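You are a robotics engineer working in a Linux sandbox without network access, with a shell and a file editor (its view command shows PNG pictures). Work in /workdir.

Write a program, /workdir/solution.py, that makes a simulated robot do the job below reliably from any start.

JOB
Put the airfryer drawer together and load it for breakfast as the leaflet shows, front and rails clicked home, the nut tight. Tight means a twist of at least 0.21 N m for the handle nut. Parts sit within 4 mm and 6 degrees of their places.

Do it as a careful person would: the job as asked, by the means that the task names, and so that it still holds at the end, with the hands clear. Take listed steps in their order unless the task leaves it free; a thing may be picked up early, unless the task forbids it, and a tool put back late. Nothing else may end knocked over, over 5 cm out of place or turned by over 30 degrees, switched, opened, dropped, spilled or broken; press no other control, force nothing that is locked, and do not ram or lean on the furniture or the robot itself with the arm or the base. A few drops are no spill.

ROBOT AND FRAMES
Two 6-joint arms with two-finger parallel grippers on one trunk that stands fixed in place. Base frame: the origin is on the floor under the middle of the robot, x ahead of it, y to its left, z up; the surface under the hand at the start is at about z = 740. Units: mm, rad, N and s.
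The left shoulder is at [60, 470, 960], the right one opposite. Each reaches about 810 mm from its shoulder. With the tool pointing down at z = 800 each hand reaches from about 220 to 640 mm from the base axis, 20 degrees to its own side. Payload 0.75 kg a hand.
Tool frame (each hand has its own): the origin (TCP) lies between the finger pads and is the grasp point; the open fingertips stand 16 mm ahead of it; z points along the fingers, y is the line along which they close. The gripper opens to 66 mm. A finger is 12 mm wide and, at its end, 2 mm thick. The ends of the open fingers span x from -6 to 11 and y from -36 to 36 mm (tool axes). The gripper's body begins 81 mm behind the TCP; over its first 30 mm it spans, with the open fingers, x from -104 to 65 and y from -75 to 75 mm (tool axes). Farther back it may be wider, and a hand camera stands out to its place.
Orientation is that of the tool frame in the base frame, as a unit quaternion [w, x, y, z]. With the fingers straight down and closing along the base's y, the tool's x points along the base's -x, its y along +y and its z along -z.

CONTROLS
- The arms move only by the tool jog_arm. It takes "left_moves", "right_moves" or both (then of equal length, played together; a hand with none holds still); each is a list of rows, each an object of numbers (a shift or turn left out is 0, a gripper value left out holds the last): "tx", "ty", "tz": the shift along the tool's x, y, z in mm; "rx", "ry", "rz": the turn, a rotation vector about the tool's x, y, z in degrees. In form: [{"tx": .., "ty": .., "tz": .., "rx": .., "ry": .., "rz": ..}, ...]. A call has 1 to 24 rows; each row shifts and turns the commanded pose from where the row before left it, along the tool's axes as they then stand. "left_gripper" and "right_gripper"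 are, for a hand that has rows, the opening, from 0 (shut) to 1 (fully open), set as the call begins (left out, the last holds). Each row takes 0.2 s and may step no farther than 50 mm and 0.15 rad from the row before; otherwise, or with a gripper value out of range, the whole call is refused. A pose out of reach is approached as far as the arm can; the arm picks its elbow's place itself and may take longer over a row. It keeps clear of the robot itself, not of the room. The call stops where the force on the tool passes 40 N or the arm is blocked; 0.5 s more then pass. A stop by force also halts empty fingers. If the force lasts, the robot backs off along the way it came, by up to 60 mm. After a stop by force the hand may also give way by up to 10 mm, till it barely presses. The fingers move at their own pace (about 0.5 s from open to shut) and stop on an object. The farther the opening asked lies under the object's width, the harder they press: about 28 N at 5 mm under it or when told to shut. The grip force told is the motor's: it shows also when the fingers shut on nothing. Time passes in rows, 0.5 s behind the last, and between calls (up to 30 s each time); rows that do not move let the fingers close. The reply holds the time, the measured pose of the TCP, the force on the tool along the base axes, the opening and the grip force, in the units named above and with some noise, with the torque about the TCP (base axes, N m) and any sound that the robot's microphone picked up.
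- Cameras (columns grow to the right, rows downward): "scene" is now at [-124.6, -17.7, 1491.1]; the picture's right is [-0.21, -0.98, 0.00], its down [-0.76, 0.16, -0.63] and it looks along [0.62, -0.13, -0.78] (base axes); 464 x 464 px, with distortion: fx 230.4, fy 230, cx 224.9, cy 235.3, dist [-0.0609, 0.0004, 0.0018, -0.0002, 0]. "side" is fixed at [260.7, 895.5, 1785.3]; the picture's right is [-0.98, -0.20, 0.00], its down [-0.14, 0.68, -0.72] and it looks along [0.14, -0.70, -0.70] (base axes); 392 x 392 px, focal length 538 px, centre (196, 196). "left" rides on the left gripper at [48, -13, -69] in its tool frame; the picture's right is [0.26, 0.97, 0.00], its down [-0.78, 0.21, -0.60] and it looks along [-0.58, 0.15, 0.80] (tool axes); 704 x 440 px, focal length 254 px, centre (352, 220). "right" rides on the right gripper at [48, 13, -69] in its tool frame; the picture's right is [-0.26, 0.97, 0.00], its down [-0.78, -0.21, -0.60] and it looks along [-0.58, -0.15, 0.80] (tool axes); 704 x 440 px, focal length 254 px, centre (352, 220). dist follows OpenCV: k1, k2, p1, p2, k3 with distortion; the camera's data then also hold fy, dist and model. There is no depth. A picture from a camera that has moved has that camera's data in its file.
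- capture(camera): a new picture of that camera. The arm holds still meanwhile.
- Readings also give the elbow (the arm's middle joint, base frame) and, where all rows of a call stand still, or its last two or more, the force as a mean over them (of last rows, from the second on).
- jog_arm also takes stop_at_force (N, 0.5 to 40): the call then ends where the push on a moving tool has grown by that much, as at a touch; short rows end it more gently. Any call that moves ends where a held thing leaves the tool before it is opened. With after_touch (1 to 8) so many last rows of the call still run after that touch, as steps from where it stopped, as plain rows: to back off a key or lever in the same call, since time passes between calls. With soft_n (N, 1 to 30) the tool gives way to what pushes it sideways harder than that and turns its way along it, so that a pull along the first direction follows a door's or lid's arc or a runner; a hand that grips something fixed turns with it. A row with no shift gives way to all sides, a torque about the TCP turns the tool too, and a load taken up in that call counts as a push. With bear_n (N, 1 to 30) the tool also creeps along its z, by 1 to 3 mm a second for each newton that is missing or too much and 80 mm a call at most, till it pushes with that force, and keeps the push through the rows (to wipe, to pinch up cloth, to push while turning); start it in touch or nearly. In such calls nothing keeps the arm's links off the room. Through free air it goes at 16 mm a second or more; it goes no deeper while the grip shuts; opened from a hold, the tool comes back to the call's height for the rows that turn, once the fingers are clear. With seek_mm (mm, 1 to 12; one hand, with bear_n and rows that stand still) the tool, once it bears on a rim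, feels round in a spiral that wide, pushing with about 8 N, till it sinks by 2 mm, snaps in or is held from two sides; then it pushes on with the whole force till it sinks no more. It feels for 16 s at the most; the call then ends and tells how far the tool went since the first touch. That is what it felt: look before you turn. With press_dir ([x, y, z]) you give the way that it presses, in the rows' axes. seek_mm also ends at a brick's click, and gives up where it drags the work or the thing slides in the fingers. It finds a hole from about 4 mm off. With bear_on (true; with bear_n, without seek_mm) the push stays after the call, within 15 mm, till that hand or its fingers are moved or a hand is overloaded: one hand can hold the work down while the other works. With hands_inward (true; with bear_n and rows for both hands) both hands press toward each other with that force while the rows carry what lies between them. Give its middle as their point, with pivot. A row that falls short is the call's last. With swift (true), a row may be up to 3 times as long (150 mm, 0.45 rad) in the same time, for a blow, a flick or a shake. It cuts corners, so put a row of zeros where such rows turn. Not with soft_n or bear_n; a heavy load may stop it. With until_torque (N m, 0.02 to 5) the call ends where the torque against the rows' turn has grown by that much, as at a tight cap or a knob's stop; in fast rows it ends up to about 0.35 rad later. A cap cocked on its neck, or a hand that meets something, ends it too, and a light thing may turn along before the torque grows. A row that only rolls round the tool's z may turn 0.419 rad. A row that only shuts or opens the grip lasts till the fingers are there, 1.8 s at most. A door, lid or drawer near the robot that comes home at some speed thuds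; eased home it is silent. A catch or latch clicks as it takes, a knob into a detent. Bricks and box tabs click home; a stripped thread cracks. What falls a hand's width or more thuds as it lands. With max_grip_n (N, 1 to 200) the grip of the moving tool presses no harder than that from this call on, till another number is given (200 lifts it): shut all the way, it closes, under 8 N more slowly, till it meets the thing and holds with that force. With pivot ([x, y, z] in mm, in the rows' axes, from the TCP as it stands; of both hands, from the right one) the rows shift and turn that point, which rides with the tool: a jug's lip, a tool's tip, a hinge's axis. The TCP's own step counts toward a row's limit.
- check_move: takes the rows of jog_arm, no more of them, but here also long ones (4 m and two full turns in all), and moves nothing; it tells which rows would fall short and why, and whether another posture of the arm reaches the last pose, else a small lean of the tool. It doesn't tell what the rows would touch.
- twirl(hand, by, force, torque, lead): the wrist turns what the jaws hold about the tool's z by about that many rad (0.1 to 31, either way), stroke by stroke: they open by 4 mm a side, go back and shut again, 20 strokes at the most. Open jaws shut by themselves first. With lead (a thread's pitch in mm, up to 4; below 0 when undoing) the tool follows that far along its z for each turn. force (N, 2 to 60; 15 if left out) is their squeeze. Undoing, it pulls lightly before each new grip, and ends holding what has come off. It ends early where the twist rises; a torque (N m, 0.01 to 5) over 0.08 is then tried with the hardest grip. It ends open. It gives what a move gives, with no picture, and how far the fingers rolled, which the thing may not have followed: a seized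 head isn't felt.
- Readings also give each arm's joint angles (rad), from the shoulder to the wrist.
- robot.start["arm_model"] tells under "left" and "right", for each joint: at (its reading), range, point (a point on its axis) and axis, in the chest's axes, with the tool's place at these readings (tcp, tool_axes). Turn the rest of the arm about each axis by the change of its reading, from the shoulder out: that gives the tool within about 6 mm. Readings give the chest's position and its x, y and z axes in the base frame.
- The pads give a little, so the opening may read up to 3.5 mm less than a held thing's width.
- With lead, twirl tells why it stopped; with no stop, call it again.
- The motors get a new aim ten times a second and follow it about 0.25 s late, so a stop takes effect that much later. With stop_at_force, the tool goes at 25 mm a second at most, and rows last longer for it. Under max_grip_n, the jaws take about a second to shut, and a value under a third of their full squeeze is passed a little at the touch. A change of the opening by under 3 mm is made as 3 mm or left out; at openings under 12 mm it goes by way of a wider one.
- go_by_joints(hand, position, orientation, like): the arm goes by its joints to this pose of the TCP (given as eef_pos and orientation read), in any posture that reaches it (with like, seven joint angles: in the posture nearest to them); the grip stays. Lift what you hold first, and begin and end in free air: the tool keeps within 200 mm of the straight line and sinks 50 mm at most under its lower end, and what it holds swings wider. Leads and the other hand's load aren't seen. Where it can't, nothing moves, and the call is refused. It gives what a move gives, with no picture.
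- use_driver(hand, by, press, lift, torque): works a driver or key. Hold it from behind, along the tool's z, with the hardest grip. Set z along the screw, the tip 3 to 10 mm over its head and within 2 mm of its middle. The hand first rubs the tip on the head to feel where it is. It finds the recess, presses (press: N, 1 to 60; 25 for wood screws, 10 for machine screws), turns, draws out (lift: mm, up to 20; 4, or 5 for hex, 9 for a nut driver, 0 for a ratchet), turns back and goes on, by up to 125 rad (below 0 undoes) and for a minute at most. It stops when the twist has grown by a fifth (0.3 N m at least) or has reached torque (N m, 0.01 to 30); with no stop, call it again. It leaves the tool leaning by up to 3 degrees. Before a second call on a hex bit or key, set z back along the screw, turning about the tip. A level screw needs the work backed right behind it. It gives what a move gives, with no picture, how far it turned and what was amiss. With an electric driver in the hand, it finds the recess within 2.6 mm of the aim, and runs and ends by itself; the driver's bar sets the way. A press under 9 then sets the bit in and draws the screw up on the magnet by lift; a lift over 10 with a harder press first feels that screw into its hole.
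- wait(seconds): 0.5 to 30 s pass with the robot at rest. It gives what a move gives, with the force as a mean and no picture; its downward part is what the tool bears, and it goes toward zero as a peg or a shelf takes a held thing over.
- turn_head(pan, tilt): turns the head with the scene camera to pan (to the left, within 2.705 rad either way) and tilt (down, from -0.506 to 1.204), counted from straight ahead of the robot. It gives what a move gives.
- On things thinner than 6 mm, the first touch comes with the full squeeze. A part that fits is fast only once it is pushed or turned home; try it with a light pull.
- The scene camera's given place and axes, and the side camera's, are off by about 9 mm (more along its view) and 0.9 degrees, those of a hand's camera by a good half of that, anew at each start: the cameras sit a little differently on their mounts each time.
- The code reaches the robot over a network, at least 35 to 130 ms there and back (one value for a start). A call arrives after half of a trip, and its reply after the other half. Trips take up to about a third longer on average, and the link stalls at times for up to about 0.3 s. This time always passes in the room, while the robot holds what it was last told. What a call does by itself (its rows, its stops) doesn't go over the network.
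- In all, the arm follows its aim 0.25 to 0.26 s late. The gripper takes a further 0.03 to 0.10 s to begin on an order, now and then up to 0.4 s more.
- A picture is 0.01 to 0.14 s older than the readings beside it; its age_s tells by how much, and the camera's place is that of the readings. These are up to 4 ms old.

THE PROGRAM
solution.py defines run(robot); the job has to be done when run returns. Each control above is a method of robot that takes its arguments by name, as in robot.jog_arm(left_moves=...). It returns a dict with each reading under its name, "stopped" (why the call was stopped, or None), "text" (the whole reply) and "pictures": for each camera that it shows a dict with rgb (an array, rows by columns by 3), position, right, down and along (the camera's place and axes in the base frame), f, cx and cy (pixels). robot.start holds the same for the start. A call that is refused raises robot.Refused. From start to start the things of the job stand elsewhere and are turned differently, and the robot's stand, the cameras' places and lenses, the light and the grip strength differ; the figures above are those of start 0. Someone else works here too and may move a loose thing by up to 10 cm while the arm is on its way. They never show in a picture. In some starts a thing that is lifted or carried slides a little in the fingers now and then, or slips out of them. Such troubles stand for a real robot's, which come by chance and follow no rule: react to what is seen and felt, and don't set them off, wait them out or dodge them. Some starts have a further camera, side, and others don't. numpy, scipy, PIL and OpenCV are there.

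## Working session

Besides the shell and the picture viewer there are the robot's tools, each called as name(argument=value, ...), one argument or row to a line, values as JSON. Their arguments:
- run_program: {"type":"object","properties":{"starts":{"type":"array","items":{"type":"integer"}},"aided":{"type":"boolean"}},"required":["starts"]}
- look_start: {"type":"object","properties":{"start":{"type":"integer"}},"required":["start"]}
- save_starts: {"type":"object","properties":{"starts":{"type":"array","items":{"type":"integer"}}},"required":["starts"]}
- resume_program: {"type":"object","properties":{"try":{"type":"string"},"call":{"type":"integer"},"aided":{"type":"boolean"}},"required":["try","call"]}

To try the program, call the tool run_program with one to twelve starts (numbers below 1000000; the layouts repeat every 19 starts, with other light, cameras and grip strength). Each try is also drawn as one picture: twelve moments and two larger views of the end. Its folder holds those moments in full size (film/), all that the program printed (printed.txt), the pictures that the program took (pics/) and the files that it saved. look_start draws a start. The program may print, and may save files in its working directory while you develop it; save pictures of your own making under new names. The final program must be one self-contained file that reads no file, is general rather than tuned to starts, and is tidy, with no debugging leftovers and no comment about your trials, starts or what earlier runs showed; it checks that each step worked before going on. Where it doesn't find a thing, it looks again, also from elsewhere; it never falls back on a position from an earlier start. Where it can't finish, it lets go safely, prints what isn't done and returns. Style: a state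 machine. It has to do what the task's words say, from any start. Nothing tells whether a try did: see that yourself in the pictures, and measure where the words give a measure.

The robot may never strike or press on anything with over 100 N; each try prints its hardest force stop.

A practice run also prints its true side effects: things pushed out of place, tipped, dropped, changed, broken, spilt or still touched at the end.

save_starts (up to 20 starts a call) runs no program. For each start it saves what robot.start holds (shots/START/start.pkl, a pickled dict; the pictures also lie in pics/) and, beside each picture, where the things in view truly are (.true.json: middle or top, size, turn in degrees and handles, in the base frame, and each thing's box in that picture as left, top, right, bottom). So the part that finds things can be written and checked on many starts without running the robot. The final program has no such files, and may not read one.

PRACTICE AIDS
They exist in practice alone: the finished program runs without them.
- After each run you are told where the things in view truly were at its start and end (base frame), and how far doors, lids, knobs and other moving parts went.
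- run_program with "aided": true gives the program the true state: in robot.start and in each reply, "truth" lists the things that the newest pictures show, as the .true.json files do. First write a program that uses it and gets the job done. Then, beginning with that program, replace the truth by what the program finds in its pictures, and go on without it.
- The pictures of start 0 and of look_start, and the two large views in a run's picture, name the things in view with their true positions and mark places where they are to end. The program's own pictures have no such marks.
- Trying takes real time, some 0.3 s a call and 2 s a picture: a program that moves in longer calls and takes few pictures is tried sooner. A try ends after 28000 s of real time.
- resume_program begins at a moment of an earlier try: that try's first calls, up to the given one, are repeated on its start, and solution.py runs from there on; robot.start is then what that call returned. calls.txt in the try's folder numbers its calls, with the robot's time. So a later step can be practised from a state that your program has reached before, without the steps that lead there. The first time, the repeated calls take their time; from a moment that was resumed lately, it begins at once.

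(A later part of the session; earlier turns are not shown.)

```bash
cd /workdir; cat src/i_move.py src/j_grasp.py src/l_hands.py
```

```text
# ---------------------------------------------------------------- moving a hand among the things

def blend(A, B, t):
    return nudge(A, between(A, B) * t)


def lifted(T, height):
    return pose(height * UP) @ T


def apart(A, B):
    """How far two poses are apart, a turn counting as its way at 100 mm."""
    d = between(A, B)
    return max(np.linalg.norm(d[:3]), 100 * np.linalg.norm(d[3:]))


class Mover:
    """Takes one hand to true poses, and looks through its camera."""

    def __init__(self, world, hand):
        self.world, self.hand, self.arm = world, hand, hand.arm

    def bodies(self, T):
        """The hand and its load with the tool at T."""
        shift = T @ inv(self.hand.T)
        return self.hand.bodies(T) + [(thing.shape, shift @ thing.T) for thing in self.world.things if thing.rides_on(self.hand)]

    def joints(self, T):
        """The joint angles for T, which is first drawn toward the shoulder if it's too far away."""
        while self.arm.stretch(T) > 596:
            T = pose(2 * unit((self.arm.shoulder - apply(T, (0, 0, -HAND))) * [1, 1, .2])) @ T
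        return self.hand.joints_for(T)

    def sampled(self, a, b, step):
        n = int(max(apart(self.arm.forward(a), self.arm.forward(b)) / step, np.abs(b - a).max() * 150 / step)) + 1
        return list(np.linspace(a, b, n + 1)[1:])

    def route(self, goal, step):
        """A free way to the joint angles goal, as low as may be."""
        world, hand = self.world, self.hand
        obstacles = world.obstacles(but=[hand])
        ends = [hand.T, hand.pose_at(goal)]
        rooms = [world.room(self.bodies(T), obstacles) for T in ends]

        def free(q):
            T = hand.pose_at(q)
            need = min(20., *(room - 1 + .12 * apart(T, end) for room, end in zip(rooms, ends)))
            return world.clear(self.bodies(T), obstacles, need)

        low = min(T[2, 3] for T in ends)
        for height in (0, low + 35, low + 70, low + 110, low + 160, 1080):
            stops = [np.clip(self.arm.solve(self.arm.forward(self.joints(lifted(T, height - T[2, 3]))), q), JOINT_LOW, JOINT_HIGH)
                     if height > T[2, 3] else q for T, q in zip(ends, (self.arm.q, goal))]
            stops = [self.arm.q, *stops, goal]
            path = [q for a, b in zip(stops, stops[1:]) if a is not b for q in self.sampled(a, b, step) + [b]]
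            if all(free(q) for q in path[::max(1, int(24 / step))]):
                return path
        raise Trouble(f'the {self.arm.side} hand has no free way')

    def travel(self, T, q=None):
        """Goes to T through free air."""
        path = self.route(self.hand.joints_for(T) if q is None else q, 22. if self.hand.held else 36.)
        stopped = self.arm.follow(path, settle=True)
        if stopped:
            raise Trouble(f'the {self.arm.side} hand was stopped on its way: {stopped}')

    def line(self, goal, step):
        """The joint angles along a straight line from the tool's pose to goal."""
        start, path = self.hand.T, [self.arm.q]
        n = int(apart(start, goal) / step) + 1
        for k in range(1, n + 1):
            path.append(self.hand.joints_for(blend(start, goal, k / n), path[-1]))
        return path[1:]

    def glide(self, goal, step=10., settle=True, **how):
        """Goes straight to goal; tells why it was stopped, if it was."""
        return self.arm.follow(self.line(goal, step), settle=settle, **how)

    def come_to(self, goal, within=.7, tries=4):
        """Goes to a goal nearby until the readings agree with it."""
        for _ in range(tries):
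            if apart(self.hand.T, goal) < within or self.glide(goal, 6.):
                break
        return apart(self.hand.T, goal)

    def park(self):
        """Holds the hand up at its own side, out of the other's way."""
        T = pose((450, -430 * self.arm.sign, 1150), ry(-80 * DEG) @ DOWN)
        if apart(self.arm.forward(self.arm.q), T) > 40:
            self.travel(T, self.arm.solve(T))

    def face(self, target, distance, heights=(90, 75, 60), across=None):
        """Turns the camera on target, with the picture's width along the direction across if one is given."""
        world, hand = self.world, self.hand

        def cost(view):
            T, q, (height, _) = view
            wide = T[:3, :3] @ hand.camera.local[:3, 0]
            askew = 0 if across is None else 2 * np.arccos(min(1, abs(wide @ across)))
            return abs(heights[0] - height) / 25 + askew + .4 * abs(q[3]) + .25 * np.abs(q - self.arm.q).sum()

        obstacles = world.obstacles(but=[hand])
        for T, q, _ in sorted(world.views(hand, target, distance, heights), key=cost)[:40]:
            if world.clear(self.bodies(T), obstacles, 20):
                self.travel(T, q)
                return True
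        return False

    def watch(self, part, base):
        """Puts the camera where it can best tell how a part stands to the one that is to take it, if it can."""
        world, hand, now = self.world, self.hand, self.arm.q
        obstacles, other, options = world.obstacles(but=[hand]), world.other(hand).bodies(), {}
        for distance in (230, 310, 400):
            views = world.views(hand, (part.middle + base.middle) / 2, distance, (28, 42, 58), range(0, 360, 45))
            for T, q, way in sorted(views, key=lambda view: np.abs(view[1] - now).sum() + 2 * abs(view[1][3])):
                if (way in options or q[4] < .3 or abs(q[3]) > 1.9 or not world.clear(hand.bodies(T), obstacles, 25)
                        or least_gap(hand.bodies(T), other, 70, 70) < 70):
                    continue
                self.arm.q = q
                options[way] = (np.log(vagueness(world, hand.camera.picture, part, base)) + .05 * np.abs(q - now).sum(), T, q)
                self.arm.q = now
            if len(options) > 5:
                break
        if options:
            self.travel(*min(options.values(), key=lambda option: option[0])[1:])


def vagueness(world, picture, part, base):
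    """About how far off a picture from its camera's present place would leave the part's foot, sideways of base."""
    at = np.c_[np.eye(3), -skew(part.T[:3, 3] - CENTRE)][:2]
    total = 0
    for thing in (part, base):
        about = np.linalg.inv(twist(thing.middle))
        H = about.T @ np.diag(spread(4., 3.) ** -2.) @ about
        edges = world.in_view(picture, thing)
        if len(edges):
            J = Trace(picture, thing, edges).J
            H += J.T @ (J * edges.weight[:, None]) / (1 + edges.weight.sum() / 60)
        total += np.trace(at @ np.linalg.solve(H, at.T))
    return np.sqrt(total)
# ---------------------------------------------------------------- ways to hold the parts

PAD = np.array([1.5, 0., 10.])


class Grasp:
    """The tool's pose in a part's frame, with the pads on point and closing along across.

    The fingers lean by tilt from the direction toward. Only some grasps serve to put the part into its seat;
    some have one finger inside the part."""

    def __init__(self, point, across, toward, tilt, width, spare, cost=0., squeeze=200., seats=True, inside=False):
        along = rot(across * tilt * DEG) @ toward
        R = np.c_[np.cross(across, along), across, along]
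        self.T, self.point = pose(point - R @ PAD, R), np.array(point, float)
        self.width, self.opening, self.squeeze, self.seats = width, min(OPEN, width + spare), squeeze, seats
        self.release, self.inside, self.tilt, self.cost = width + 9, inside, tilt, cost + (tilt / 40) ** 2


def pinches(points, directions, width, spare, toward=(-UP,), most=50, cost=lambda point: 0., **how):
    return [Grasp(point, k * across, way, tilt, width, spare, cost(point), **how) for point in points for across in directions
            for way in toward for k in (1, -1) for tilt in range(-most, most + 1, 10)]


AROUND = [rz(a * DEG) @ EX for a in range(0, 180, 15)]
GRASPS = {
    'pan': (pinches([(x, k * 78.5, 64) for x in (0, -50, 50) for k in (1, -1)], [EY], 3., 22, cost=lambda p: abs(p[0]) / 80)
            + pinches([(k * 93.5, y, 64) for y in (0, -40, 40) for k in (1, -1)], [EX], 3., 22, cost=lambda p: abs(p[1]) / 80)),
    'front': (pinches([(0, y, 76) for y in (0, -20, 20)], [EX], 19.6, 14, cost=lambda p: abs(p[1]) / 20)
              + pinches([(25, 0, 34)], [EY], 27., 16, [unit((-1, 0, -1))], 20, seats=False)),
    'handle': pinches([(32, 0, 9), (32, 0, 13)], [EY], 24.4, 16, cost=lambda p: (p[2] - 9) / 6),
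    'nut': pinches([(0, 0, 10)], AROUND, 29.4, 16, most=30),
    'plate': pinches([(0, 0, 39)], [EX], 7.8, 20) + pinches([(0, 0, 39)], [EY], 29.2, 18, cost=lambda p: .3),
    'mould': [grasp for a in range(0, 360, 15) for R in [rz(a * DEG)] for grasp in
              pinches([R @ (21, 0, 33)], [R @ ry(14 * DEG) @ EX], 2., 18, [R @ ry(14 * DEG) @ -UP], 30, inside=True)],
    'rail': (pinches([(x, 0, 11) for x in (0, -40, 40)], [EY], 11., 16, cost=lambda p: abs(p[0]) / 25)
             + pinches([(0, 0, 14)], [EY], 11., 9, cost=lambda p: 1.)
             + [grasp for k in (1, -1) for grasp in
                pinches([(x, k * 2.5, 13) for x in (0, -40, 40)], [UP], 26., 14, [-k * EY], 40, seats=False)]),
    'spit': pinches([(0, y, .5) for y in (0, -20, 20)], [EX], 22., 10, cost=lambda p: abs(p[1]) / 20, squeeze=4.)}


def strain(hand, T):
    """How awkward it is for a hand to be at each of many poses; infinite where it can't."""
    q = hand.arm.solve(T) - hand.known.x[hand.offset]
    span = np.maximum(hand.arm.span(q), hand.arm.stretch(T) - 4)
    cost = ((np.maximum(0, span - 540) / 50) ** 2 + (q[..., 3] / 1.5) ** 2 + (q[..., 5] / 2.8) ** 4
            + (np.maximum(0, .6 - q[..., 4]) / .3) ** 2)
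    return np.where((span < REACH - 5) & np.all((q > JOINT_LOW + .1) & (q < JOINT_HIGH - .1), -1), cost, np.inf)


def backed(T, way):
    return T @ pose((0, 0, -way))
# ---------------------------------------------------------------- taking and setting down

class Worker(Mover):
    """A hand that takes parts and sets them down, watching them through its camera."""

    grasp = mate = None

    def look(self):
        self.picture = self.world.take(self.hand)
        self.seen = track(self.world, self.picture)
        return self.seen

    def look_both(self):
        self.mate.look()
        self.look()

    def doubt_hold(self, share=1.):
        """After a touch, the held part may have moved in the fingers."""
        part = self.hand.held
        part.loosen(share * hinged(spread((1., .3, 1.), (2., 3., 1.)), part.local[:3, 3] - PAD))
        self.hand.catch_up(.15 * share)

    def spot(self, part):
        """Makes sure of a loose part before the hand."""
        self.look()
        take_white(self.world, self.picture)
        if not find(self.world, self.picture, part, part.middle, 20) and not (part in self.seen and self.seen[part].share > FAIR):
            raise Trouble(f'the {part.name} is not where it was')

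    def pick(self, part, grasp):
        hand, arm = self.hand, self.arm
        arm.grip(grasp.opening)
        self.travel(backed(part.T @ grasp.T, 85))
        self.spot(part)
        self.glide(backed(part.T @ grasp.T, 25))
        self.look()
        self.come_to(backed(part.T @ grasp.T, 20), 1.)
        self.glide(part.T @ grasp.T, 5.)
        self.come_to(part.T @ grasp.T, 1.2, 2)
        arm.grip(0, grasp.squeeze)
        if abs(arm.width - grasp.width + 1) > 4:
            raise Trouble(f'the fingers did not get the {part.name}')
        self.take_hold(part, grasp)
        self.glide(lifted(hand.T, 30), 6.)
        hand.catch_up(.1)
        self.look()

    def take_hold(self, part, grasp):
        """The pads have centred the part and turned it square to them."""
        local = inv(self.hand.T) @ part.T
        point, across = apply(local, grasp.point), local[:3, :3] @ grasp.T[:3, 1]
        R = rot(np.cross(across, EY)) @ local[:3, :3]
        local = pose(point * [1, 0, 1] - R @ grasp.point, R)
        part.put(local, hinged(spread((1.5, .4, 1.5), (2., 3., 1.)), local[:3, 3] - point * [1, 0, 1]), self.hand)
        self.hand.held, self.grasp = part, grasp

    def tool_for(self, T):
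        return T @ inv(self.hand.held.local)

    def line_up(self, target, within=1.2, tries=3):
        """Brings the held part to a pose that is told anew after each look."""
        for _ in range(tries):
            self.come_to(self.tool_for(target()), .9 * within, 3)
            self.look_both()
            if apart(self.hand.held.T, target()) < within:
                return True
        return False

    def let_go(self, parent=None, sigma=spread(1.5, 1.5), spare=10.):
        part = self.hand.held
        T = part.T
        self.arm.grip(self.grasp.width + spare)
        part.put(T if parent is None else inv(parent.T) @ T, sigma, parent)
        self.hand.held = None
        self.hand.catch_up(.1)

    def bring_over(self, seat, entry, base):
        """Takes the held part to just above the height at which it first meets its seat."""
        part = self.hand.held
        self.travel(self.tool_for(lifted(seat(), entry + 22)))
        self.look()
        self.mate.watch(part, base)
        self.look_both()
        self.line_up(lambda: lifted(seat(), entry + 5))

    def seek(self, force, width):
        self.arm.bear(force, self.hand.T[:3, :3].T @ -UP, seek_mm=width)
        self.doubt_hold()

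    def withdraw(self, way=60.):
        self.glide(backed(self.hand.T, way), 12.)
```

```bash
cd /workdir; cat src/k_plan.py
```

```text
# ---------------------------------------------------------------- planning how a part gets to its place

REGRASP = 3.
FAN = np.array([rz(a)[:2, 0] for a in np.arange(16) * np.pi / 8], np.float32)


class Plan:
    """A hand takes a part with a grasp, perhaps passes it on at a meeting, and it ends at target."""

    def __init__(self, cost, part, hand, grasp, twin, target, meeting=None, second=None):
        self.cost, self.part, self.hand, self.grasp, self.twin = cost, part, hand, grasp, twin
        self.target, self.meeting, self.second, self.final = target, meeting, second, False


def cheapest(*plans):
    return min((plan for plan in plans if plan), key=lambda plan: plan.cost, default=None)


def in_order(costs, most):
    """The indices of the lowest finite costs, the lowest first."""
    order = np.argsort(costs, axis=None)[:most]
    return zip(*np.unravel_index(order[np.isfinite(costs.ravel()[order])], costs.shape))


def efforts(hand, grasps, poses, rise):
    """For each pose of a part and each grasp, how awkward it is to hold the part there and so high above."""
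    T = np.asarray(poses)[:, None] @ np.array([grasp.T for grasp in grasps])
    costs, near = np.full(T.shape[:2], np.inf), hand.arm.stretch(T) < REACH
    costs[near] = strain(hand, T[near])
    if rise:
        costs[near] += np.where(np.isfinite(strain(hand, lifted(T[near], rise))), 0, np.inf)
    return costs


def try_seats(world):
    """Notes for each seat the cost of each grasp, by the room that the parts before it leave to the fingers."""
    near = [(world.pan.shape, np.eye(4))]
    for part in world.leaflet:
        T, costs = part.seat.on(np.eye(4)), []
        for grasp in GRASPS[part.kind.name]:
            room = min(least_gap(hand_bodies(backed(T @ grasp.T, way), grasp.release), near, 6., 1.) for way in (0, 25))
            costs.append(grasp.cost + (6 - room) / 4 if grasp.seats and room >= 1 else np.inf)
        part.seat.costs = np.array(costs)
        near.append((part.shape, T))


def seating_efforts(hand, part, seats, most=np.inf):
    """For each pose of its seat and each grasp up to some cost, how awkward it is to put a part in."""
    grasps, usable = GRASPS[part.kind.name], np.flatnonzero(part.seat.costs < most)
    costs = np.full((len(seats), len(grasps)), np.inf)
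    costs[:, usable] = efforts(hand, [grasps[g] for g in usable], seats, part.seat.entry + 22)
    return costs + part.seat.costs


def tightness(world, hand, part, T, grasp, width, near):
    """A cost for how little room the fingers have about a part at T; infinite if there is none."""
    room = 6.
    for way in (0, 25):
        bodies = hand.bodies(backed(T @ grasp.T, way), width)
        room = least_gap(bodies, near, room, .5)
        if room < .5 or not world.clear(bodies, [(world.board.shape, world.board.T)] + [(part.shape, T)] * (not grasp.inside), .2):
            return np.inf
    return (6 - room) / 4


def neighbours(world, part):
    return world.obstacles(but=(part, world.board), hands=())


def takes(world, part, hand):
    """For each grasp, the cost of taking a part from where it lies, and the twin of its pose that serves best."""
    grasps, twins, known, near = GRASPS[part.kind.name], part.kind.twins, {}, neighbours(world, part)
    costs = .5 * efforts(hand, grasps, part.T @ np.array(twins), 35)
    for k, g in zip(*np.nonzero(np.isfinite(costs))):
        key = np.round(twins[k] @ grasps[g].T + .0123, 2).tobytes()
        if key not in known:
            known[key] = tightness(world, hand, part, part.T @ twins[k], grasps[g], grasps[g].opening, near)
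        costs[k, g] += known[key]
    return costs.min(0), [twins[k] for k in costs.argmin(0)]


def plan_direct(world, part, starts, targets, ends):
    """The best way for one hand; starts holds what takes tells, and ends the costs by target and grasp, for each hand."""
    grasps, near, best = GRASPS[part.kind.name], neighbours(world, part), None
    for hand, (costs, twins) in starts.items():
        total = costs + ends[hand]
        for t, g in in_order(total, 250):
            if best and total[t, g] >= best.cost:
                break
            cost = total[t, g] + tightness(world, hand, part, targets[t], grasps[g], grasps[g].release, near)
            if np.isfinite(cost):
                best = cheapest(best, Plan(cost, part, hand, grasps[g], twins[g], targets[t]))
    return best


def meetings(part):
    """Poses of a part in the air between the hands."""
    return np.array([pose((x, 0, 960), rz(yaw * DEG) @ ry(pitch * DEG) @ rx(roll * DEG)) @ pose(-part.kind.middle)
                     for x in (330, 400) for yaw in range(0, 360, 30) for pitch in (-25, 0, 25) for roll in range(0, 360, 45)])


def plan_handover(world, part, starts, targets, ends):
    """The best way on which one hand passes a part to the other."""
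    grasps, places, near, best = GRASPS[part.kind.name], meetings(part), neighbours(world, part), None
    there = {hand: efforts(hand, grasps, places, 0) for hand in world.hands.values()}
    for giver, (costs, twins) in starts.items():
        taker = world.other(giver)
        giving, taking = there[giver] + costs, there[taker] + ends[taker].min(0) + REGRASP
        pairs = np.array([(column[:, None] + taking).min(0) for column in giving.T])
        for a, b in in_order(pairs, 1500):
            if best and pairs[a, b] >= best.cost:
                break
            first, second = grasps[a], grasps[b]
            if np.linalg.norm(first.point - second.point) < 30:
                continue
            place = places[np.argmin(giving[:, a] + taking[:, b])]
            if all(least_gap(giver.bodies(backed(place @ first.T, one), first.opening),
                             taker.bodies(backed(place @ second.T, other), second.opening), 12, 12) >= 12
                   for one, other in ((0, 0), (0, 30), (30, 0))):
                for t, in in_order(ends[taker][:, b], 10):
                    cost = (pairs[a, b] + ends[taker][t, b] - ends[taker][:, b].min()
                            + tightness(world, taker, part, targets[t], second, second.release, near))
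                    if np.isfinite(cost):
                        best = cheapest(best, Plan(cost, part, giver, first, twins[a], targets[t], place, second))
    return best


def plan_way(world, part, starts, targets, ends):
    plan = plan_direct(world, part, starts, targets, ends)
    if part.kind.passable and (plan is None or plan.cost > REGRASP + 1):
        plan = cheapest(plan, plan_handover(world, part, starts, targets, ends))
    return plan


def ground(corners, step=12.):
    """Points all over the ground that lies under a convex body."""
    rim = cv2.convexHull(corners[:, :2].astype(np.float32))[:, 0].astype(float)
    edge = np.vstack([np.linspace(a, b, int(np.linalg.norm(b - a) / step) + 2)[:-1] for a, b in zip(rim, np.roll(rim, -1, 0))])
    points = np.vstack([edge.mean(0) + (edge - edge.mean(0)) * share for share in (1, .66, .33)])
    return points[np.unique(np.round(points / step * 2), axis=0, return_index=True)[1]]


def grounds(world, but):
    """The ground that each loose part takes up, and the rack."""
    taken = {part: ground(apply(part.T, part.shape.all)) for part in world.parts
             if part.found and part is not but and not part.rides_on(but) and not part.carried}
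    taken[world.board] = ground(apply(world.board.T, np.vstack(world.board.shape.corners[1:])))
    return taken


def ground_gaps(corners, poses, points):
    """How far the ground under a convex body keeps from points, in each of many upright poses."""
    reach = (corners[:, :2] @ FAN.T).max(0).astype(np.float32)
    gaps = []
    for T in np.array_split(poses, len(poses) * len(points) // 20000 + 1):
        local = ((points - T[:, None, :2, 3]) @ T[:, :2, :2]).astype(np.float32)
        gaps.append((np.tensordot(FAN, local, (1, 2)) - reach[:, None, None]).max(0).min(1))
    return np.concatenate(gaps)


def free_spots(world, part, reserved):
    """Upright poses of a part on the board that are clear of the others and of reserved ground, and a cost for each."""
    n, B = 5000, world.board.T
    places = apply(B, np.c_[world.rng.uniform(-1, 1, (n, 2)) * BOARD_HALF, np.zeros(n)])
    poses = nudged(part.kind.rests[0][0], np.c_[places, np.zeros((n, 2)), world.rng.uniform(0, 2 * np.pi, n)])
    corners = .75 * box(*np.c_[part.shape.low, part.shape.high].ravel())
    seen_as = inv(B) @ poses
    on_board = corners @ seen_as[:, :2, :3].transpose(0, 2, 1) + seen_as[:, None, :2, 3]
    poses = poses[np.all(np.abs(on_board) < BOARD_HALF - 10, (1, 2)) & (poses[:, 0, 3] < 630)]
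    room = np.min([ground_gaps(part.shape.all, poses, points) for points in [reserved, *grounds(world, part).values()]], 0)
    costs = np.where(room > 12, np.square(np.maximum(0, 45 - room) / 18), np.inf)
    best = np.array([k for k, in in_order(costs, 400)], int)
    return poses[best], costs[best]


def plan_aside(world, part, starts, seatings, reserved):
    """The best way to set a part down upright where it is out of the way, and easily taken to its seat."""
    spots, costs = free_spots(world, part, reserved)
    if not len(spots):
        return None
    grasps = GRASPS[part.kind.name]
    there = {hand: .5 * efforts(hand, grasps, spots, 35) for hand in starts}
    onward = np.min([(there[hand] + seatings[hand]).min(1) for hand in starts], 0)
    onward = np.minimum(onward, min(costs.min() for costs in seatings.values()) + 2 * REGRASP)
    from_above = [grasp.cost if grasp.T[2, 2] < -.3 else np.inf for grasp in grasps]
    return plan_way(world, part, starts, spots, {hand: there[hand] + from_above + (costs + onward)[:, None] for hand in starts})


def plan_clearing(world, part, way):
    """The best way to take a part out of the way on which the pan is to be dragged."""
    starts = {hand: takes(world, part, hand) for hand in world.hands.values()}
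    seatings = {hand: seating_efforts(hand, part, [part.seat.on(way[-1])]) for hand in starts}
    reserved = np.vstack([ground(apply(T, world.pan.shape.all), 25) for T in way] + [drawer_ground(way[-1])])
    return plan_aside(world, part, starts, {hand: np.minimum(costs, 20) for hand, costs in seatings.items()}, reserved)


def plan_fitting(world, part):
    """The best way to put a part into its seat, or else somewhere from where it can be put there."""
    starts = {hand: takes(world, part, hand) for hand in world.hands.values()}
    seatings = {hand: seating_efforts(hand, part, [part.seat.T]) for hand in starts}
    plan = plan_way(world, part, starts, [part.seat.T], seatings)
    if plan:
        plan.final = True
    if plan is None or plan.cost > REGRASP + min(costs.min() for costs in seatings.values()) + 1:
        detour = plan_aside(world, part, starts, seatings, drawer_ground(world.pan.T))
        if detour:
            detour.cost += REGRASP + 2 * part.detours
        plan = cheapest(plan, detour)
    return plan


# ---------------------------------------------------------------- planning where the pan goes

DRAWER = np.vstack([box(-95, 118, -85, 85, 0, 1), box(118, 222, -20, 20, 0, 1)])
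STRIDE, SWING = 20., 15 * DEG
CLEARING = {'rail': 1., 'mould': 2., 'nut': 2., 'handle': 2., 'front': 4., 'plate': 5., 'spit': 30., 'board': 99.}


def drawer_ground(T):
    return ground(apply(T, DRAWER))


def nut_grips(seat):
    """The two poses of the tool from which the nut is turned, with the fingers clear of the front."""
    return np.array([seat @ pose((0, 0, 13), rz(a) @ DOWN) @ pose(-PAD) for a in (np.pi, 0)])


def station_costs(world, poses):
    """How awkward all the work that is left would be with the pan in each of many poses."""
    costs = np.zeros(len(poses))
    for part in world.parts:
        if part.seat and not part.seated:
            hands = world.hands.values() if part.kind.name == 'rail' else [min(
                world.hands.values(), key=lambda hand: np.linalg.norm(hand.arm.shoulder - part.middle))]
            most = part.seat.costs.min() + 1.05
            effort = np.min([seating_efforts(hand, part, part.seat.on(poses), most).min(1) for hand in hands], 0)
            costs += np.minimum(effort - part.seat.costs.min(), 12) * (1.5 if part.seat.push else 1)
    if not world.nut_tight:
        grips = nut_grips(world.nut.seat.on(poses))
        costs += np.minimum(np.min([strain(hand, grips).min(0) for hand in world.hands.values()], 0), 30)
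    seen_as = inv(world.board.T) @ poses
    pressed = np.array([(112, 0, 0), (-70, 78, 0), (70, 78, 0), (-70, -78, 0), (70, -78, 0)])[:, None]
    beyond = np.abs(np.sum(seen_as[:, :2, :3] * pressed[:, None], -1) + seen_as[:, :2, 3]) - BOARD_HALF
    return costs + np.maximum(beyond.max((0, 2)) + 4, 0) / 3


def plan_drag(world, fixed):
    """The way on which the pan is best dragged to where both hands can work in it, and the parts that are in that way."""
    pan, start = world.pan, world.pan.T
    origin = np.r_[start[:2, 3], yaw_of(start)]
    xs = range(min(0, int((355 - origin[0]) / STRIDE)), max(1, int((520 - origin[0]) / STRIDE) + 1))
    ys = range(min(0, int((-160 - origin[1]) / STRIDE)), max(0, int((160 - origin[1]) / STRIDE)) + 1)
    nodes = list(itertools.product(xs, ys, range(24)))
    index, places = {node: k for k, node in enumerate(nodes)}, origin + np.array(nodes) * [STRIDE, STRIDE, SWING]
    poses = nudged(pose((0, 0, BOARD_TOP)), np.c_[places[:, :2], np.zeros((len(nodes), 3)), places[:, 2]])
    first, taken = index[0, 0, 0], grounds(world, pan)
    body = np.vstack([apply(inv(start) @ thing.T, thing.shape.all) for thing in world.things if thing is pan or thing.rides_on(pan)])
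    gone = np.linalg.norm(places[:, :2] - origin[:2], axis=1) + 100 * np.abs(wrap(places[:, 2] - origin[2]))
    gaps = np.array([ground_gaps(body, poses, points) for points in taken.values()])
    blocked = gaps < np.minimum(14, gaps[:, first, None] - 1 + .05 * gone)
    behind = np.max((inv(world.board.T) @ poses)[:, 1] @ np.c_[body, np.ones(len(body))].T, 1)
    allowed = behind < max(behind[first] + 5, BOARD_HALF[1] + 40)

    stations = np.flatnonzero((places[:, 0] < 480) & (np.abs(places[:, 1]) < 100) | (np.arange(len(nodes)) == first))
    endings = dict(zip(stations, station_costs(world, poses[stations])))
    crowded = dict(zip(stations, np.array([ground_gaps(DRAWER, poses[stations], points) < 16 for points in taken.values()]).T))
    prices = np.array([CLEARING['board' if thing in fixed else thing.kind.name] for thing in taken])
    queue, reached, best = [(0., first, first, np.zeros(len(taken), bool))], {}, (np.inf,)
    offers = {first: 0.}
    while queue and queue[0][0] < best[0]:
        cost, k, before, moved = heapq.heappop(queue)
        if k in reached:
            continue
        reached[k] = before
        if k in endings:
            total = cost + endings[k] + prices @ (crowded[k] & ~moved)
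            best = (total, k, moved | crowded[k]) if total < best[0] else best
        for step in itertools.product((-1, 0, 1), repeat=3):
            n = index.get((nodes[k][0] + step[0], nodes[k][1] + step[1], (nodes[k][2] + step[2]) % 24))
            if n is not None and n not in reached and allowed[n]:
                far = 1 + max(0, places[n, 0] - 450) / 80
                offer = (cost + .04 * np.hypot(step[0], step[1]) + .07 * far * abs(step[2]) + .8 * (k == first)
                         + prices @ (blocked[:, n] & ~moved))
                if offer < offers.get(n, np.inf):
                    offers[n] = offer
                    heapq.heappush(queue, (offer, n, k, moved | blocked[:, n]))
    way = [best[1]]
    while way[-1] != first:
        way.append(reached[way[-1]])
    blockers = [thing for thing, moved in zip(taken, best[2]) if moved and thing not in fixed]
    return poses[way[::-1]], sorted(blockers, key=lambda thing: -CLEARING[thing.kind.name])


def plan_pull(world, way):
    """The hand and the grasp that take the pan farthest along its way, and the part of the way that they cover."""
    pan, near, options = world.pan, neighbours(world, world.pan), []
    for hand in world.hands.values():
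        grasps = GRASPS['pan']
        costs = efforts(hand, grasps, way, 5) + [grasp.cost for grasp in grasps]
        costs[0, np.isinf(efforts(hand, grasps, way[:1], 35)[0])] = np.inf
        rolls = hand.arm.solve(way[:, None] @ np.array([grasp.T for grasp in grasps]))
        costs[1:][np.abs(np.diff(rolls, axis=0)).max(2) > .8] = np.inf
        worst = np.maximum.accumulate(costs)
        merits = .5 * worst - np.arange(len(way))[:, None] * 4 / len(way)
        for k, g in in_order(merits[1:], 400):
            options.append((merits[k + 1, g], len(options), hand, grasps[g], k + 2))
    for _, _, hand, grasp, n in sorted(options):
        if all(np.isfinite(tightness(world, hand, pan, T, grasp, grasp.opening, near)) for T in way[:n]):
            return hand, grasp, way[1:n]
    raise Trouble('neither hand can get hold of the pan')
```

```bash
cd /workdir; for f in dev/build.py dev/t_log.py dev/lib.py dev/show.py dev/plan0.py dev/pall.sh dev/t_front.py dev/t_handle.py dev/t_nut.py dev/t_nut2.py dev/t_pan.py; do echo "#### $f"; cat $f; done
```

```text
#### dev/build.py
"""python3 dev/build.py [test]  -> solution.py (with dev/t_<test>.py appended)"""
import sys,glob
def source(): return '\n\n'.join(open(f).read() for f in sorted(glob.glob('/workdir/src/*.py')))
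if __name__=='__main__':
    s=source()
    for a in sys.argv[1:]: s+='\n\n'+open(f'/workdir/dev/t_{a}.py').read()
    open('/workdir/solution.py','w').write(s);compile(s,'s','exec');print(s.count('\n'),'lines')
#### dev/t_log.py
import pickle,time,os
np.set_printoptions(precision=1,suppress=True,linewidth=170)
def snapshot(w):
    fr={}
    ids={id(h):s for s,h in w.hands.items()}
    alls=[w.board]+w.parts
    ids.update({id(t):k for k,t in enumerate(alls)})
    def enc(v):
        if id(v) in ids: return ('ref',ids[id(v)])
        if isinstance(v,(np.ndarray,float,int,bool,str,slice,np.floating,np.bool_,type(None))): return ('val',v.copy() if isinstance(v,np.ndarray) else v)
        return None
    def attrs(o): return {k:enc(v) for k,v in vars(o).items() if enc(v)}
    return dict(x=w.known.x.copy(),P=w.known.P.copy(),things=[attrs(t) for t in alls],hands={s:attrs(h) for s,h in w.hands.items()},
        arms={s:attrs(h.arm) for s,h in w.hands.items()},cams={s:attrs(h.camera) for s,h in w.hands.items()},scene=attrs(w.scene_camera) if w.scene_camera else None,world=attrs(w))
def restore(w,S):
    alls=[w.board]+w.parts
    if S['scene']: w.scene_camera=Camera(w.known,np.eye(4),np.zeros(6))
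    def put(o,d):
        for k,(t,v) in d.items(): setattr(o,k,(w.hands[v] if isinstance(v,str) else alls[v]) if t=='ref' else (v.copy() if isinstance(v,np.ndarray) else v))
    for t,d in zip(alls,S['things']): put(t,d)
    for s,h in w.hands.items(): put(h,S['hands'][s]);put(h.arm,S['arms'][s]);put(h.camera,S['cams'][s])
    if S['scene']: put(w.scene_camera,S['scene'])
    put(w,{k:v for k,v in S['world'].items() if k!='scene_camera'})
    w.known.x,w.known.P=S['x'].copy(),S['P'].copy()
    for t in w.parts: t.best=t.best or Sighting(.8,50)
class Spy:
    """Logs every call, with the state before it."""
    def __init__(s,w,first=0):
        s.w,s.n,s.call,s.f=w,first,w.rig.call,open('log.pk','wb');w.rig.call=s
        pickle.dump((first,'start',{},{k:v for k,v in w.rig.robot.start.items() if k!='pictures'},None),s.f)
    def __call__(s,control,**a):
        S=snapshot(s.w) if control=='capture' else None
        r=s.call(control,**a);s.n+=1
        q=dict(r)
        if control!='capture': q.pop('pictures',None)
        else:
            q['pictures']={k:dict(v,rgb=cv2.imencode('.png',np.asarray(v['rgb']))[1]) for k,v in r['pictures'].items()}
            S['P']=S['P'].astype(np.float64)
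        pickle.dump((s.n,control,a,q,S),s.f);s.f.flush();s.last=r
        if r.get('stopped') or r.get('heard'): print(f'   [{s.n}] {control}: {r.get("stopped")} {r.get("heard") or ""}')
        return r
    def mark(s,name):
        pickle.dump((s.n,snapshot(s.w)),open(f'state_{name}.pk','wb'));print(f'== {name} after call {s.n}, clock {s.last.get("clock") if s.n and hasattr(s,"last") else 0}')
def rel(a,b):
    T=inv(b)@a;return f'{T[:3,3]} rot{rotvec(T[:3,:3])/DEG}'
def shares(m): return ' '.join(f'{t.name.split()[-1]}:{v.share:.2f}/{v.amount:.0f}' for t,v in m.seen.items() if v.amount>25 or t is m.hand.held)
def begin(robot,state=None):
    w=World(robot);M={s:Worker(w,h) for s,h in w.hands.items()};n=0
    if state:
        n,S=pickle.load(open(state,'rb'));restore(w,S)
        for a in w.rig.arms.values(): a.read(robot.start)
    spy=Spy(w,n);M['left'].mate,M['right'].mate=M['right'],M['left']
    for t in w.parts: t.best=Sighting(.8,50) if state else None
    if state:
        for m in M.values(): m.hand.camera.picture=Picture(dict(rgb=np.zeros((440,704,3),np.uint8),f=254.,cx=352,cy=220),m.hand.camera)
        for m in M.values():
            if m.hand.held: m.grasp=min(GRASPS[m.hand.held.kind.name],key=lambda g:apart(m.hand.held.T@g.T,m.hand.T))
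        return w,M,spy
    for m in M.values(): m.park()
    for m in M.values():
        h=m.hand
        for n,width in enumerate((30,66)):
            m.arm.grip(width)
            pic=w.take(h);e={h:finger_edges(h.arm.width,h.camera.local[:3,3])}
            sup=acquire(w,pic,e) if n==0 else fit(w.known,pic,e)
    pic=w.take();find_board(w,pic);take_stock(w,pic,[w.pan,w.front,w.nut]+w.moulds+w.spits)
    for m in M.values():
        k=m.arm.sign
        for x,y,d in((130,-10,460),(330,-20,340),(90,-90,330),(90,90,360)):
            B=w.board.T
            if m.face(apply(B,(k*x,y,10)),d,heights=(90,78,66,54),across=B[:3,0]): take_stock(w,w.take(m.hand),w.parts)
        m.park()
    print('missing',[t.name for t in w.parts if not t.found]);spy.mark('survey')
    return w,M,spy
#### dev/lib.py
import glob,sys,pickle,time,json
sys.path.insert(0,'/workdir/dev')
for _f in sorted(glob.glob('/workdir/src/*.py')): exec(compile(open(_f).read(),_f,'exec'),globals())
from sheet import sheet,gam
np.set_printoptions(precision=2,suppress=True,linewidth=170)
def overlay(w,pic,z=1,ctr=None,size=None,g=.7,fingers=False,things=None):
    im=gam(pic.rgb,g);size=size or tuple(int(v*z) for v in pic.size);ctr=pic.size/2-.5 if ctr is None else ctr;o=np.array(size)/2-.5-z*np.array(ctr)
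    im=cv2.warpAffine(im,np.array([[z,0,o[0]],[0,z,o[1]]],float),size,flags=cv2.INTER_CUBIC);C=inv(pic.camera.T)
    for t in things or w.things:
        e=w.in_view(pic,t)
        if not len(e): continue
        for p in pic.project(apply(C@t.T,e.point)): cv2.circle(im,tuple(((p*z+o)*16).astype(int)),12,(0,255,0),-1,cv2.LINE_AA,4)
    if fingers:
        for h in w.hands.values():
            if h.camera is pic.camera:
                for s,T in h.bodies()[:2]:
                    X=apply(C@T,s.skin)
                    for p in pic.project(X[X[:,2]>5]): cv2.circle(im,tuple((np.clip(p*z+o,-99,3000)*16).astype(int)),12,(255,0,255),-1,cv2.LINE_AA,4)
    return im
TN={'pan':'fryer pan','front':'drawer front','handle':'drawer handle','nut':'handle nut','plate':'crisper plate','teal mould':'teal egg mould','orange mould':'orange egg mould','rail':'notched rail','spit':'sausage spit','board':'white kitchen board'}
def versus(t,truth):
    c=apply(t.T,t.shape.centre);o=[x for x in truth if x['name']==TN[t.name]]
    if not o: return None,None
    x=min(o,key=lambda x:np.linalg.norm(c-x['centre']));return c-x['centre'],x
exec(open('/workdir/dev/t_log.py').read())
np.set_printoptions(precision=2,suppress=True,linewidth=170)
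def folder(tag): return sorted(glob.glob(f'/workdir/runs/*{tag}'))[-1]
def load(tag):
    f=open(folder(tag)+'/log.pk','rb');L=[]
    while True:
        try: L.append(pickle.load(f))
        except Exception: return L
def truth_of(start):
    out={}
    for c in ('scene','side','left','right'):
        try: T=json.load(open(f'/workdir/shots/{start%19}/pics/000_{c}.true.json'))['things']
        except Exception: continue
        for t in T: out[t['name'],tuple(t['centre'])]=t
    return list(out.values())
class Replay:
    Refused=ValueError
    def __init__(s,tag): s.log=load(tag);s.start=s.log[0][3];s.k=0
    def set(s,r): s.r=dict(r,pictures={k:dict(v,rgb=cv2.imdecode(v['rgb'],1)) for k,v in r['pictures'].items()});return list(r['pictures'])[0]
    def until_capture(s,w):
        while True:
            s.k+=1
            if s.k>=len(s.log): return None
            n,c,a,r,S=s.log[s.k]
            if c=='capture': return s.set(r)
            for a in w.rig.arms.values(): a.read(r)
    def capture(s,camera): return s.r
    def captures(s): return [e[0] for e in s.log if e[1]=='capture']
    def at(s,n):
        """World as it was before capture n, and that picture."""
        e=[e for e in s.log if e[0]==n and e[1]=='capture'][0];w=World(s);restore(w,e[4]);name=s.set(e[3])
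        return w,w.take(w.hands.get(name))
#### dev/show.py
"""show.py tag n n ... : pictures with the state after tracking them (-b: before)"""
from lib import *
a=[x for x in sys.argv[2:] if not x.startswith('-')];R=Replay(sys.argv[1]);C=R.captures();ims=[];lab=[]
if not a: print(C);sys.exit()
for n in map(int,a):
    n=max(c for c in C if c<=n);w,p=R.at(n)
    if '-b' not in sys.argv: seen=track(w,p);print(n,' '.join(f'{t.name}:{v.share:.2f}/{v.amount:.0f}' for t,v in seen.items()))
    ims.append(gam(p.rgb,.6) if '-r' in sys.argv else overlay(w,p,1.,g=.6));lab.append(n)
sheet(ims,2,'/workdir/view/s.png',lab)
#### dev/plan0.py
"""plans the whole job on the true layouts, without the robot"""
from lib import *
from lay import layout
R=Replay('024_start14')
def true_world(s):
    w=World(R);L=layout(s)
    for h in w.hands.values(): h.arm.q=h.arm.solve(pose((450,-430*h.arm.sign,1150),ry(-80*DEG)@DOWN))
    for t in [w.board]+w.parts:
        x=[o for o in L if o['name']==TN[t.name]][0];L.remove(x);Rm=rz(x['yaw']*DEG);c=np.array(x['centre'],float)
        if t is w.board: t.put(pose((*c[:2],748),Rm),np.zeros(6));continue
        rest=t.kind.rests[int(x['tilt']>45)][0]
        if t is w.front and x['tilt']>45: Rm=Rm
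        T=pose(R=Rm)@rest;cc=apply(T,t.shape.centre);m=apply(T,t.kind.middle);p=c-cc+m
        T=on_top(w,t.kind,rest,np.array([p[0]]),np.array([p[1]]),np.array([x['yaw']*DEG]))[0]
        t.put(T,np.zeros(6));t.best=Sighting(.8,50)
    if not COSTS: t0=time.time();try_seats(w);COSTS.extend(p.seat.costs for p in w.leaflet);print(round(time.time()-t0,1),[(p.name,int(np.isfinite(p.seat.costs).sum()),round(float(p.seat.costs.min()),1)) for p in w.leaflet])
    for p,c in zip(w.leaflet,COSTS): p.seat.costs=c
    return w
COSTS=[]
def pp(T): return f'({T[0,3]:.0f},{T[1,3]:.0f},{yaw_of(T)/DEG:.0f})'
def tell(p): return f"{p.part.name} {p.cost:.1f} {p.hand.arm.side[0]}{p.grasp.tilt}"+(f">{p.second.tilt}" if p.second else '')+('' if p.final else pp(p.target))
def draw(w,im=None,col=None):
    if im is None: im=np.full((330,620,3),255,np.uint8)
    for t in w.things:
        c=apply(t.T,t.shape.all)[:,:2];h=cv2.convexHull(np.c_[310-c[:,1]*.5,400-c[:,0]*.5].astype(np.int32));cv2.polylines(im,[h],True,col or (190,190,190),1)
    return im
ims=[]
for s in map(int,sys.argv[1:] if __name__=="__main__" else []):
    w=true_world(s);t0=time.time();out=[];im=draw(w);fixed=[w.board]
    try:
      for it in range(12):
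        way,block=plan_drag(w,fixed)
        if block:
            p=plan_clearing(w,block[0],way)
            if not p: out.append('NO ASIDE '+str([b.name for b in block]));fixed.append(block[0]);continue
            out.append(tell(p));p.part.put(p.target,np.zeros(6))
        elif len(way)>1:
            h,g,part=plan_pull(w,way);out.append(f'pull {h.arm.side[0]}{g.tilt} {pp(way[0])}>{pp(part[-1])}{"" if len(part)==len(way)-1 else "..."}');w.pan.put(part[-1],np.zeros(6))
        else: break
      draw(w,im,(0,0,255));t1=time.time()
      for part in w.leaflet:
        for it in range(3):
            p=plan_fitting(w,part)
            if not p: out.append('NO PLAN '+part.name);break
            out.append(tell(p))
            if p.final: break
            part.put(p.target,np.zeros(6));part.detours+=1
        part.put(part.seat.local,np.zeros(6),part.seat.base);part.seated=True
    except Trouble as e: out.append(str(e))
    cv2.putText(im,str(s),(5,20),0,.7,(0,0,0),2);ims.append(im)
    print(s,f'{t1-t0:.0f}+{time.time()-t1:.0f}s',' | '.join(out).replace('orange mould','om').replace('teal mould','tm'),flush=True)
if ims: sheet(ims,2,'/workdir/view/s.png')
#### dev/pall.sh
export OMP_NUM_THREADS=1 OPENBLAS_NUM_THREADS=1; (python3 plan0.py 0 1 2 3 4 5 6 7 8 9 > /tmp/a.txt; cp ../view/s.png ../view/s1.png) & sleep 5; python3 plan0.py 10 11 12 13 14 15 16 17 18 > /tmp/b.txt; wait; cat /tmp/a.txt; tail -n +2 /tmp/b.txt
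#### dev/t_front.py
def run(robot):
    w,M,spy=begin(robot,'/workdir/runs/013_start0/state_held.pk')
    seat=lambda:w.pan.T@pose((107.5,0,10));m=M['right'];h=m.hand;m.grasp=g=[g for g in GRASPS['front'] if g.tilt==0 and g.point[1]==0][0]
    m.travel(m.tool_for(lifted(seat(),45)));m.look();print(shares(m),rel(w.front.T,seat()))
    t=time.time();m.mate.watch(w.front,w.pan);print('watch',time.time()-t);m.mate.look();print(shares(m.mate),rel(w.front.T,seat()))
    for k in range(5):
        e=m.come_to(m.tool_for(lifted(seat(),44)),.6,3);a=rel(w.front.T,seat());m.glide(m.tool_for(lifted(seat(),32)),3.,settle=k%2==0);print(k,round(e,1),a,'->',rel(w.front.T,seat()))
    print(m.line_up(lambda:lifted(seat(),29)),shares(m),rel(w.front.T,seat()));spy.mark('over')
    r=w.rig.call('jog_arm',right_moves=[{'tz':0}]*6,bear_n=15,seek_mm=4);m.arm.lose_step();print(r['text'][:600],list(r))
    m.doubt_hold();m.look_both();print(m.arm.force,shares(m.mate),shares(m),rel(w.front.T,seat()));spy.mark('down')
#### dev/t_handle.py
def run(robot):
    w,M,spy=begin(robot,'/workdir/runs/016_start0/state_held.pk')
    m=M['right'];h=m.hand;m.grasp=g=[g for g in GRASPS['handle'] if g.tilt==0][0];seat=lambda:w.front.T@pose((26.4,0,44))
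    m.bring_over(seat,31,w.front);print(shares(m.mate),'|',shares(m),rel(w.handle.T,seat()));spy.mark('over')
    m.glide(m.tool_for(lifted(seat(),31)),3.,settle=False);print(rel(w.handle.T,seat()))
    m.seek(6,3);print(spy.last.get('the right tool went since the first touch'));m.look_both();print(shares(m.mate),'|',shares(m),rel(w.handle.T,seat()));spy.mark('down')
    m.let_go(w.front);m.withdraw();m.look_both();print(shares(m.mate),'|',shares(m),rel(w.handle.T,seat()));m.mate.park();spy.mark('handle')
    seat=lambda:w.front.T@pose((26.4,0,61.8))
    cost,h,g,tg=choose(w,w.nut,[seat()@t for t in w.nut.kind.twins],w.hands.values(),30);tw=inv(seat())@tg;print(cost,h.arm.side,g.tilt,rel(tg@g.T,w.front.T))
    m.pick(w.nut,g);print('width',m.arm.width,shares(m),rel(w.nut.T@g.T,h.T));spy.mark('nutheld')
    m.bring_over(lambda:seat()@tw,13,w.front);print(shares(m.mate),'|',shares(m),rel(w.nut.T,seat()@tw));spy.mark('nutover')
    m.glide(m.tool_for(lifted(seat()@tw,13)),3.,settle=False);print(rel(w.nut.T,seat()@tw))
    m.seek(6,3);print(spy.last.get('the right tool went since the first touch'));m.look_both();print(shares(m.mate),'|',shares(m),rel(w.nut.T,seat()@tw));spy.mark('nutdown')
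#### dev/t_nut.py
def run(robot):
    w,M,spy=begin(robot,'/workdir/runs/017_start0/state_nutdown.pk')
    m=M['right'];h=m.hand;a=m.arm;a.lose_step()
    def tell(r): return ' '.join(f"{t['centre']}{t['yaw']:.0f}" for t in r['truth'] if t['name'] in('handle nut','drawer handle','fryer pan'))
    m.let_go(w.front,spare=7)
    def station(turn):
        T=w.front.T@pose((26.4,0,(inv(w.front.T)@w.nut.T)[2,3]+13),rz(0)@DOWN)@pose(R=rz(np.pi))@pose(-PAD*[0,0,1],rz(turn));return T
    print(rel(h.T,station(0)))
    th=14
    m.come_to(station(-th*DEG),.8);print(rel(h.T,station(0)))
    for k in range(70):
        r=w.rig.call('jog_arm',right_moves=[{'tz':0}]*4+[{'rz':th}]*2,right_gripper=0,max_grip_n=15,until_torque=.3);tq=r['right_wrist_torque'];wd=a.width;turned=rotvec(station(0)[:3,:3].T@h.T[:3,:3])[2]/DEG
        if r['stopped']: a.lose_step();print(r['text'][:200])
        r2=w.rig.call('jog_arm',right_moves=[{'tz':0}]*2+[{'rz':-(turned+th)/2 if r['stopped'] else -th}]*2,right_gripper=36/66)
        if k%6==5 or r['stopped'] or k<3:
            w.pan.loosen(spread((2,2,.1),(.1,.1,1)));w.nut.loosen(spread((.2,.2,1),.5));w.handle.loosen(spread((.2,.2,.5),(.5,1,2)))
            m.look();print(k,tq,wd,'%.1f'%turned,tell(spy.last),rel(h.T,station(0)),'%.1f'%(inv(w.front.T)@w.nut.T)[2,3]);m.come_to(station(-th*DEG),1.)
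            if r['stopped']: break
    spy.mark('turned')
#### dev/t_nut2.py
def run(robot):
    w,M,spy=begin(robot,'/workdir/runs/021_start0/state_k3.pk')
    m=M['right'];h=m.hand;a=m.arm
    def tell(r): return ' '.join(f"{t['centre']}{t['yaw']:.0f}/{t['tilt']}" for t in r['truth'] if t['name'] in('handle nut','drawer handle','fryer pan'))
    def station(turn):
        T=w.front.T@pose((26.4,0,(inv(w.front.T)@w.nut.T)[2,3]+13),rz(0)@DOWN)@pose(R=rz(np.pi))@pose(-PAD*[0,0,1],rz(turn));return T
    th=14
    def stroke(grip,tq,n):
        r=w.rig.call('jog_arm',right_moves=[{'tz':0}]*6+[{'rz':2*th/n}]*n,right_gripper=0,max_grip_n=grip,until_torque=tq);wd=a.width;turned=rotvec(station(0)[:3,:3].T@h.T[:3,:3])[2]/DEG
        if r['stopped']: a.lose_step()
        r2=w.rig.call('jog_arm',right_moves=[{'tz':0}]*2+[{'rz':-(turned+th)/2 if r['stopped'] else -th}]*2,right_gripper=36/66)
        print(grip,tq,r['right_wrist_torque'],r['right_grip_force'],wd,'%.1f'%turned,r['stopped'])
        w.pan.loosen(spread((2,2,.1),(.1,.1,1)));w.nut.loosen(spread((.2,.2,.3),.5));w.handle.loosen(spread((.2,.2,.2),(.5,1,2)))
        m.look();print('   ',tell(spy.last),rel(h.T,station(0)),'%.1f'%(inv(w.front.T)@w.nut.T)[2,3],rel(w.handle.T,w.front.T));m.come_to(station(-th*DEG),1.)
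        return r['stopped']
    for k in range(10):
        if stroke(15,.08,4): break
    print([t for t in spy.last.get('truth',[]) if 'nut' in t['name']]);spy.mark('snug')
    for tq in (.2,.25,.3,.3,.35,.4,.5,.6,.8): stroke(200,tq,10)
#### dev/t_pan.py
def run(robot):
    w,M,spy=begin(robot,'/workdir/runs/023_start14/state_survey.pk')
    def tell(): return ' '.join(f"{t['centre']}{t['yaw']:.0f}/{t['tilt']}" for t in spy.last['truth'] if t['name'] in('fryer pan',))
    tg=pose((505,-30,748),rz(-125*DEG))
    cost,h,g,tg=choose(w,w.pan,[tg],w.hands.values(),30);m=M[h.arm.side];print(cost,h.arm.side,g.tilt,g.point)
    print(w.rig.call('wait',seconds=1)[h.arm.side+'_wrist_force'])
    m.pick(w.pan,g);print('width',m.arm.width,shares(m),rel(w.pan.T@g.T,h.T),tell(),m.arm.force);spy.mark('held')
    m.glide(lifted(h.T,25),6.);m.look();print(shares(m),rel(w.pan.T@g.T,h.T),tell(),m.arm.force)
    m.glide(lifted(tg,45)@g.T,6.);m.doubt_hold();m.look();print(shares(m),rel(w.pan.T@g.T,h.T),tell(),m.arm.force)
    m.glide(tg@g.T,4.);m.doubt_hold();m.look();print(shares(m),rel(w.pan.T@g.T,h.T),tell(),m.arm.force)
    m.let_go(spare=20);m.withdraw();m.look();print(shares(m),rel(w.pan.T,tg),tell())
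```

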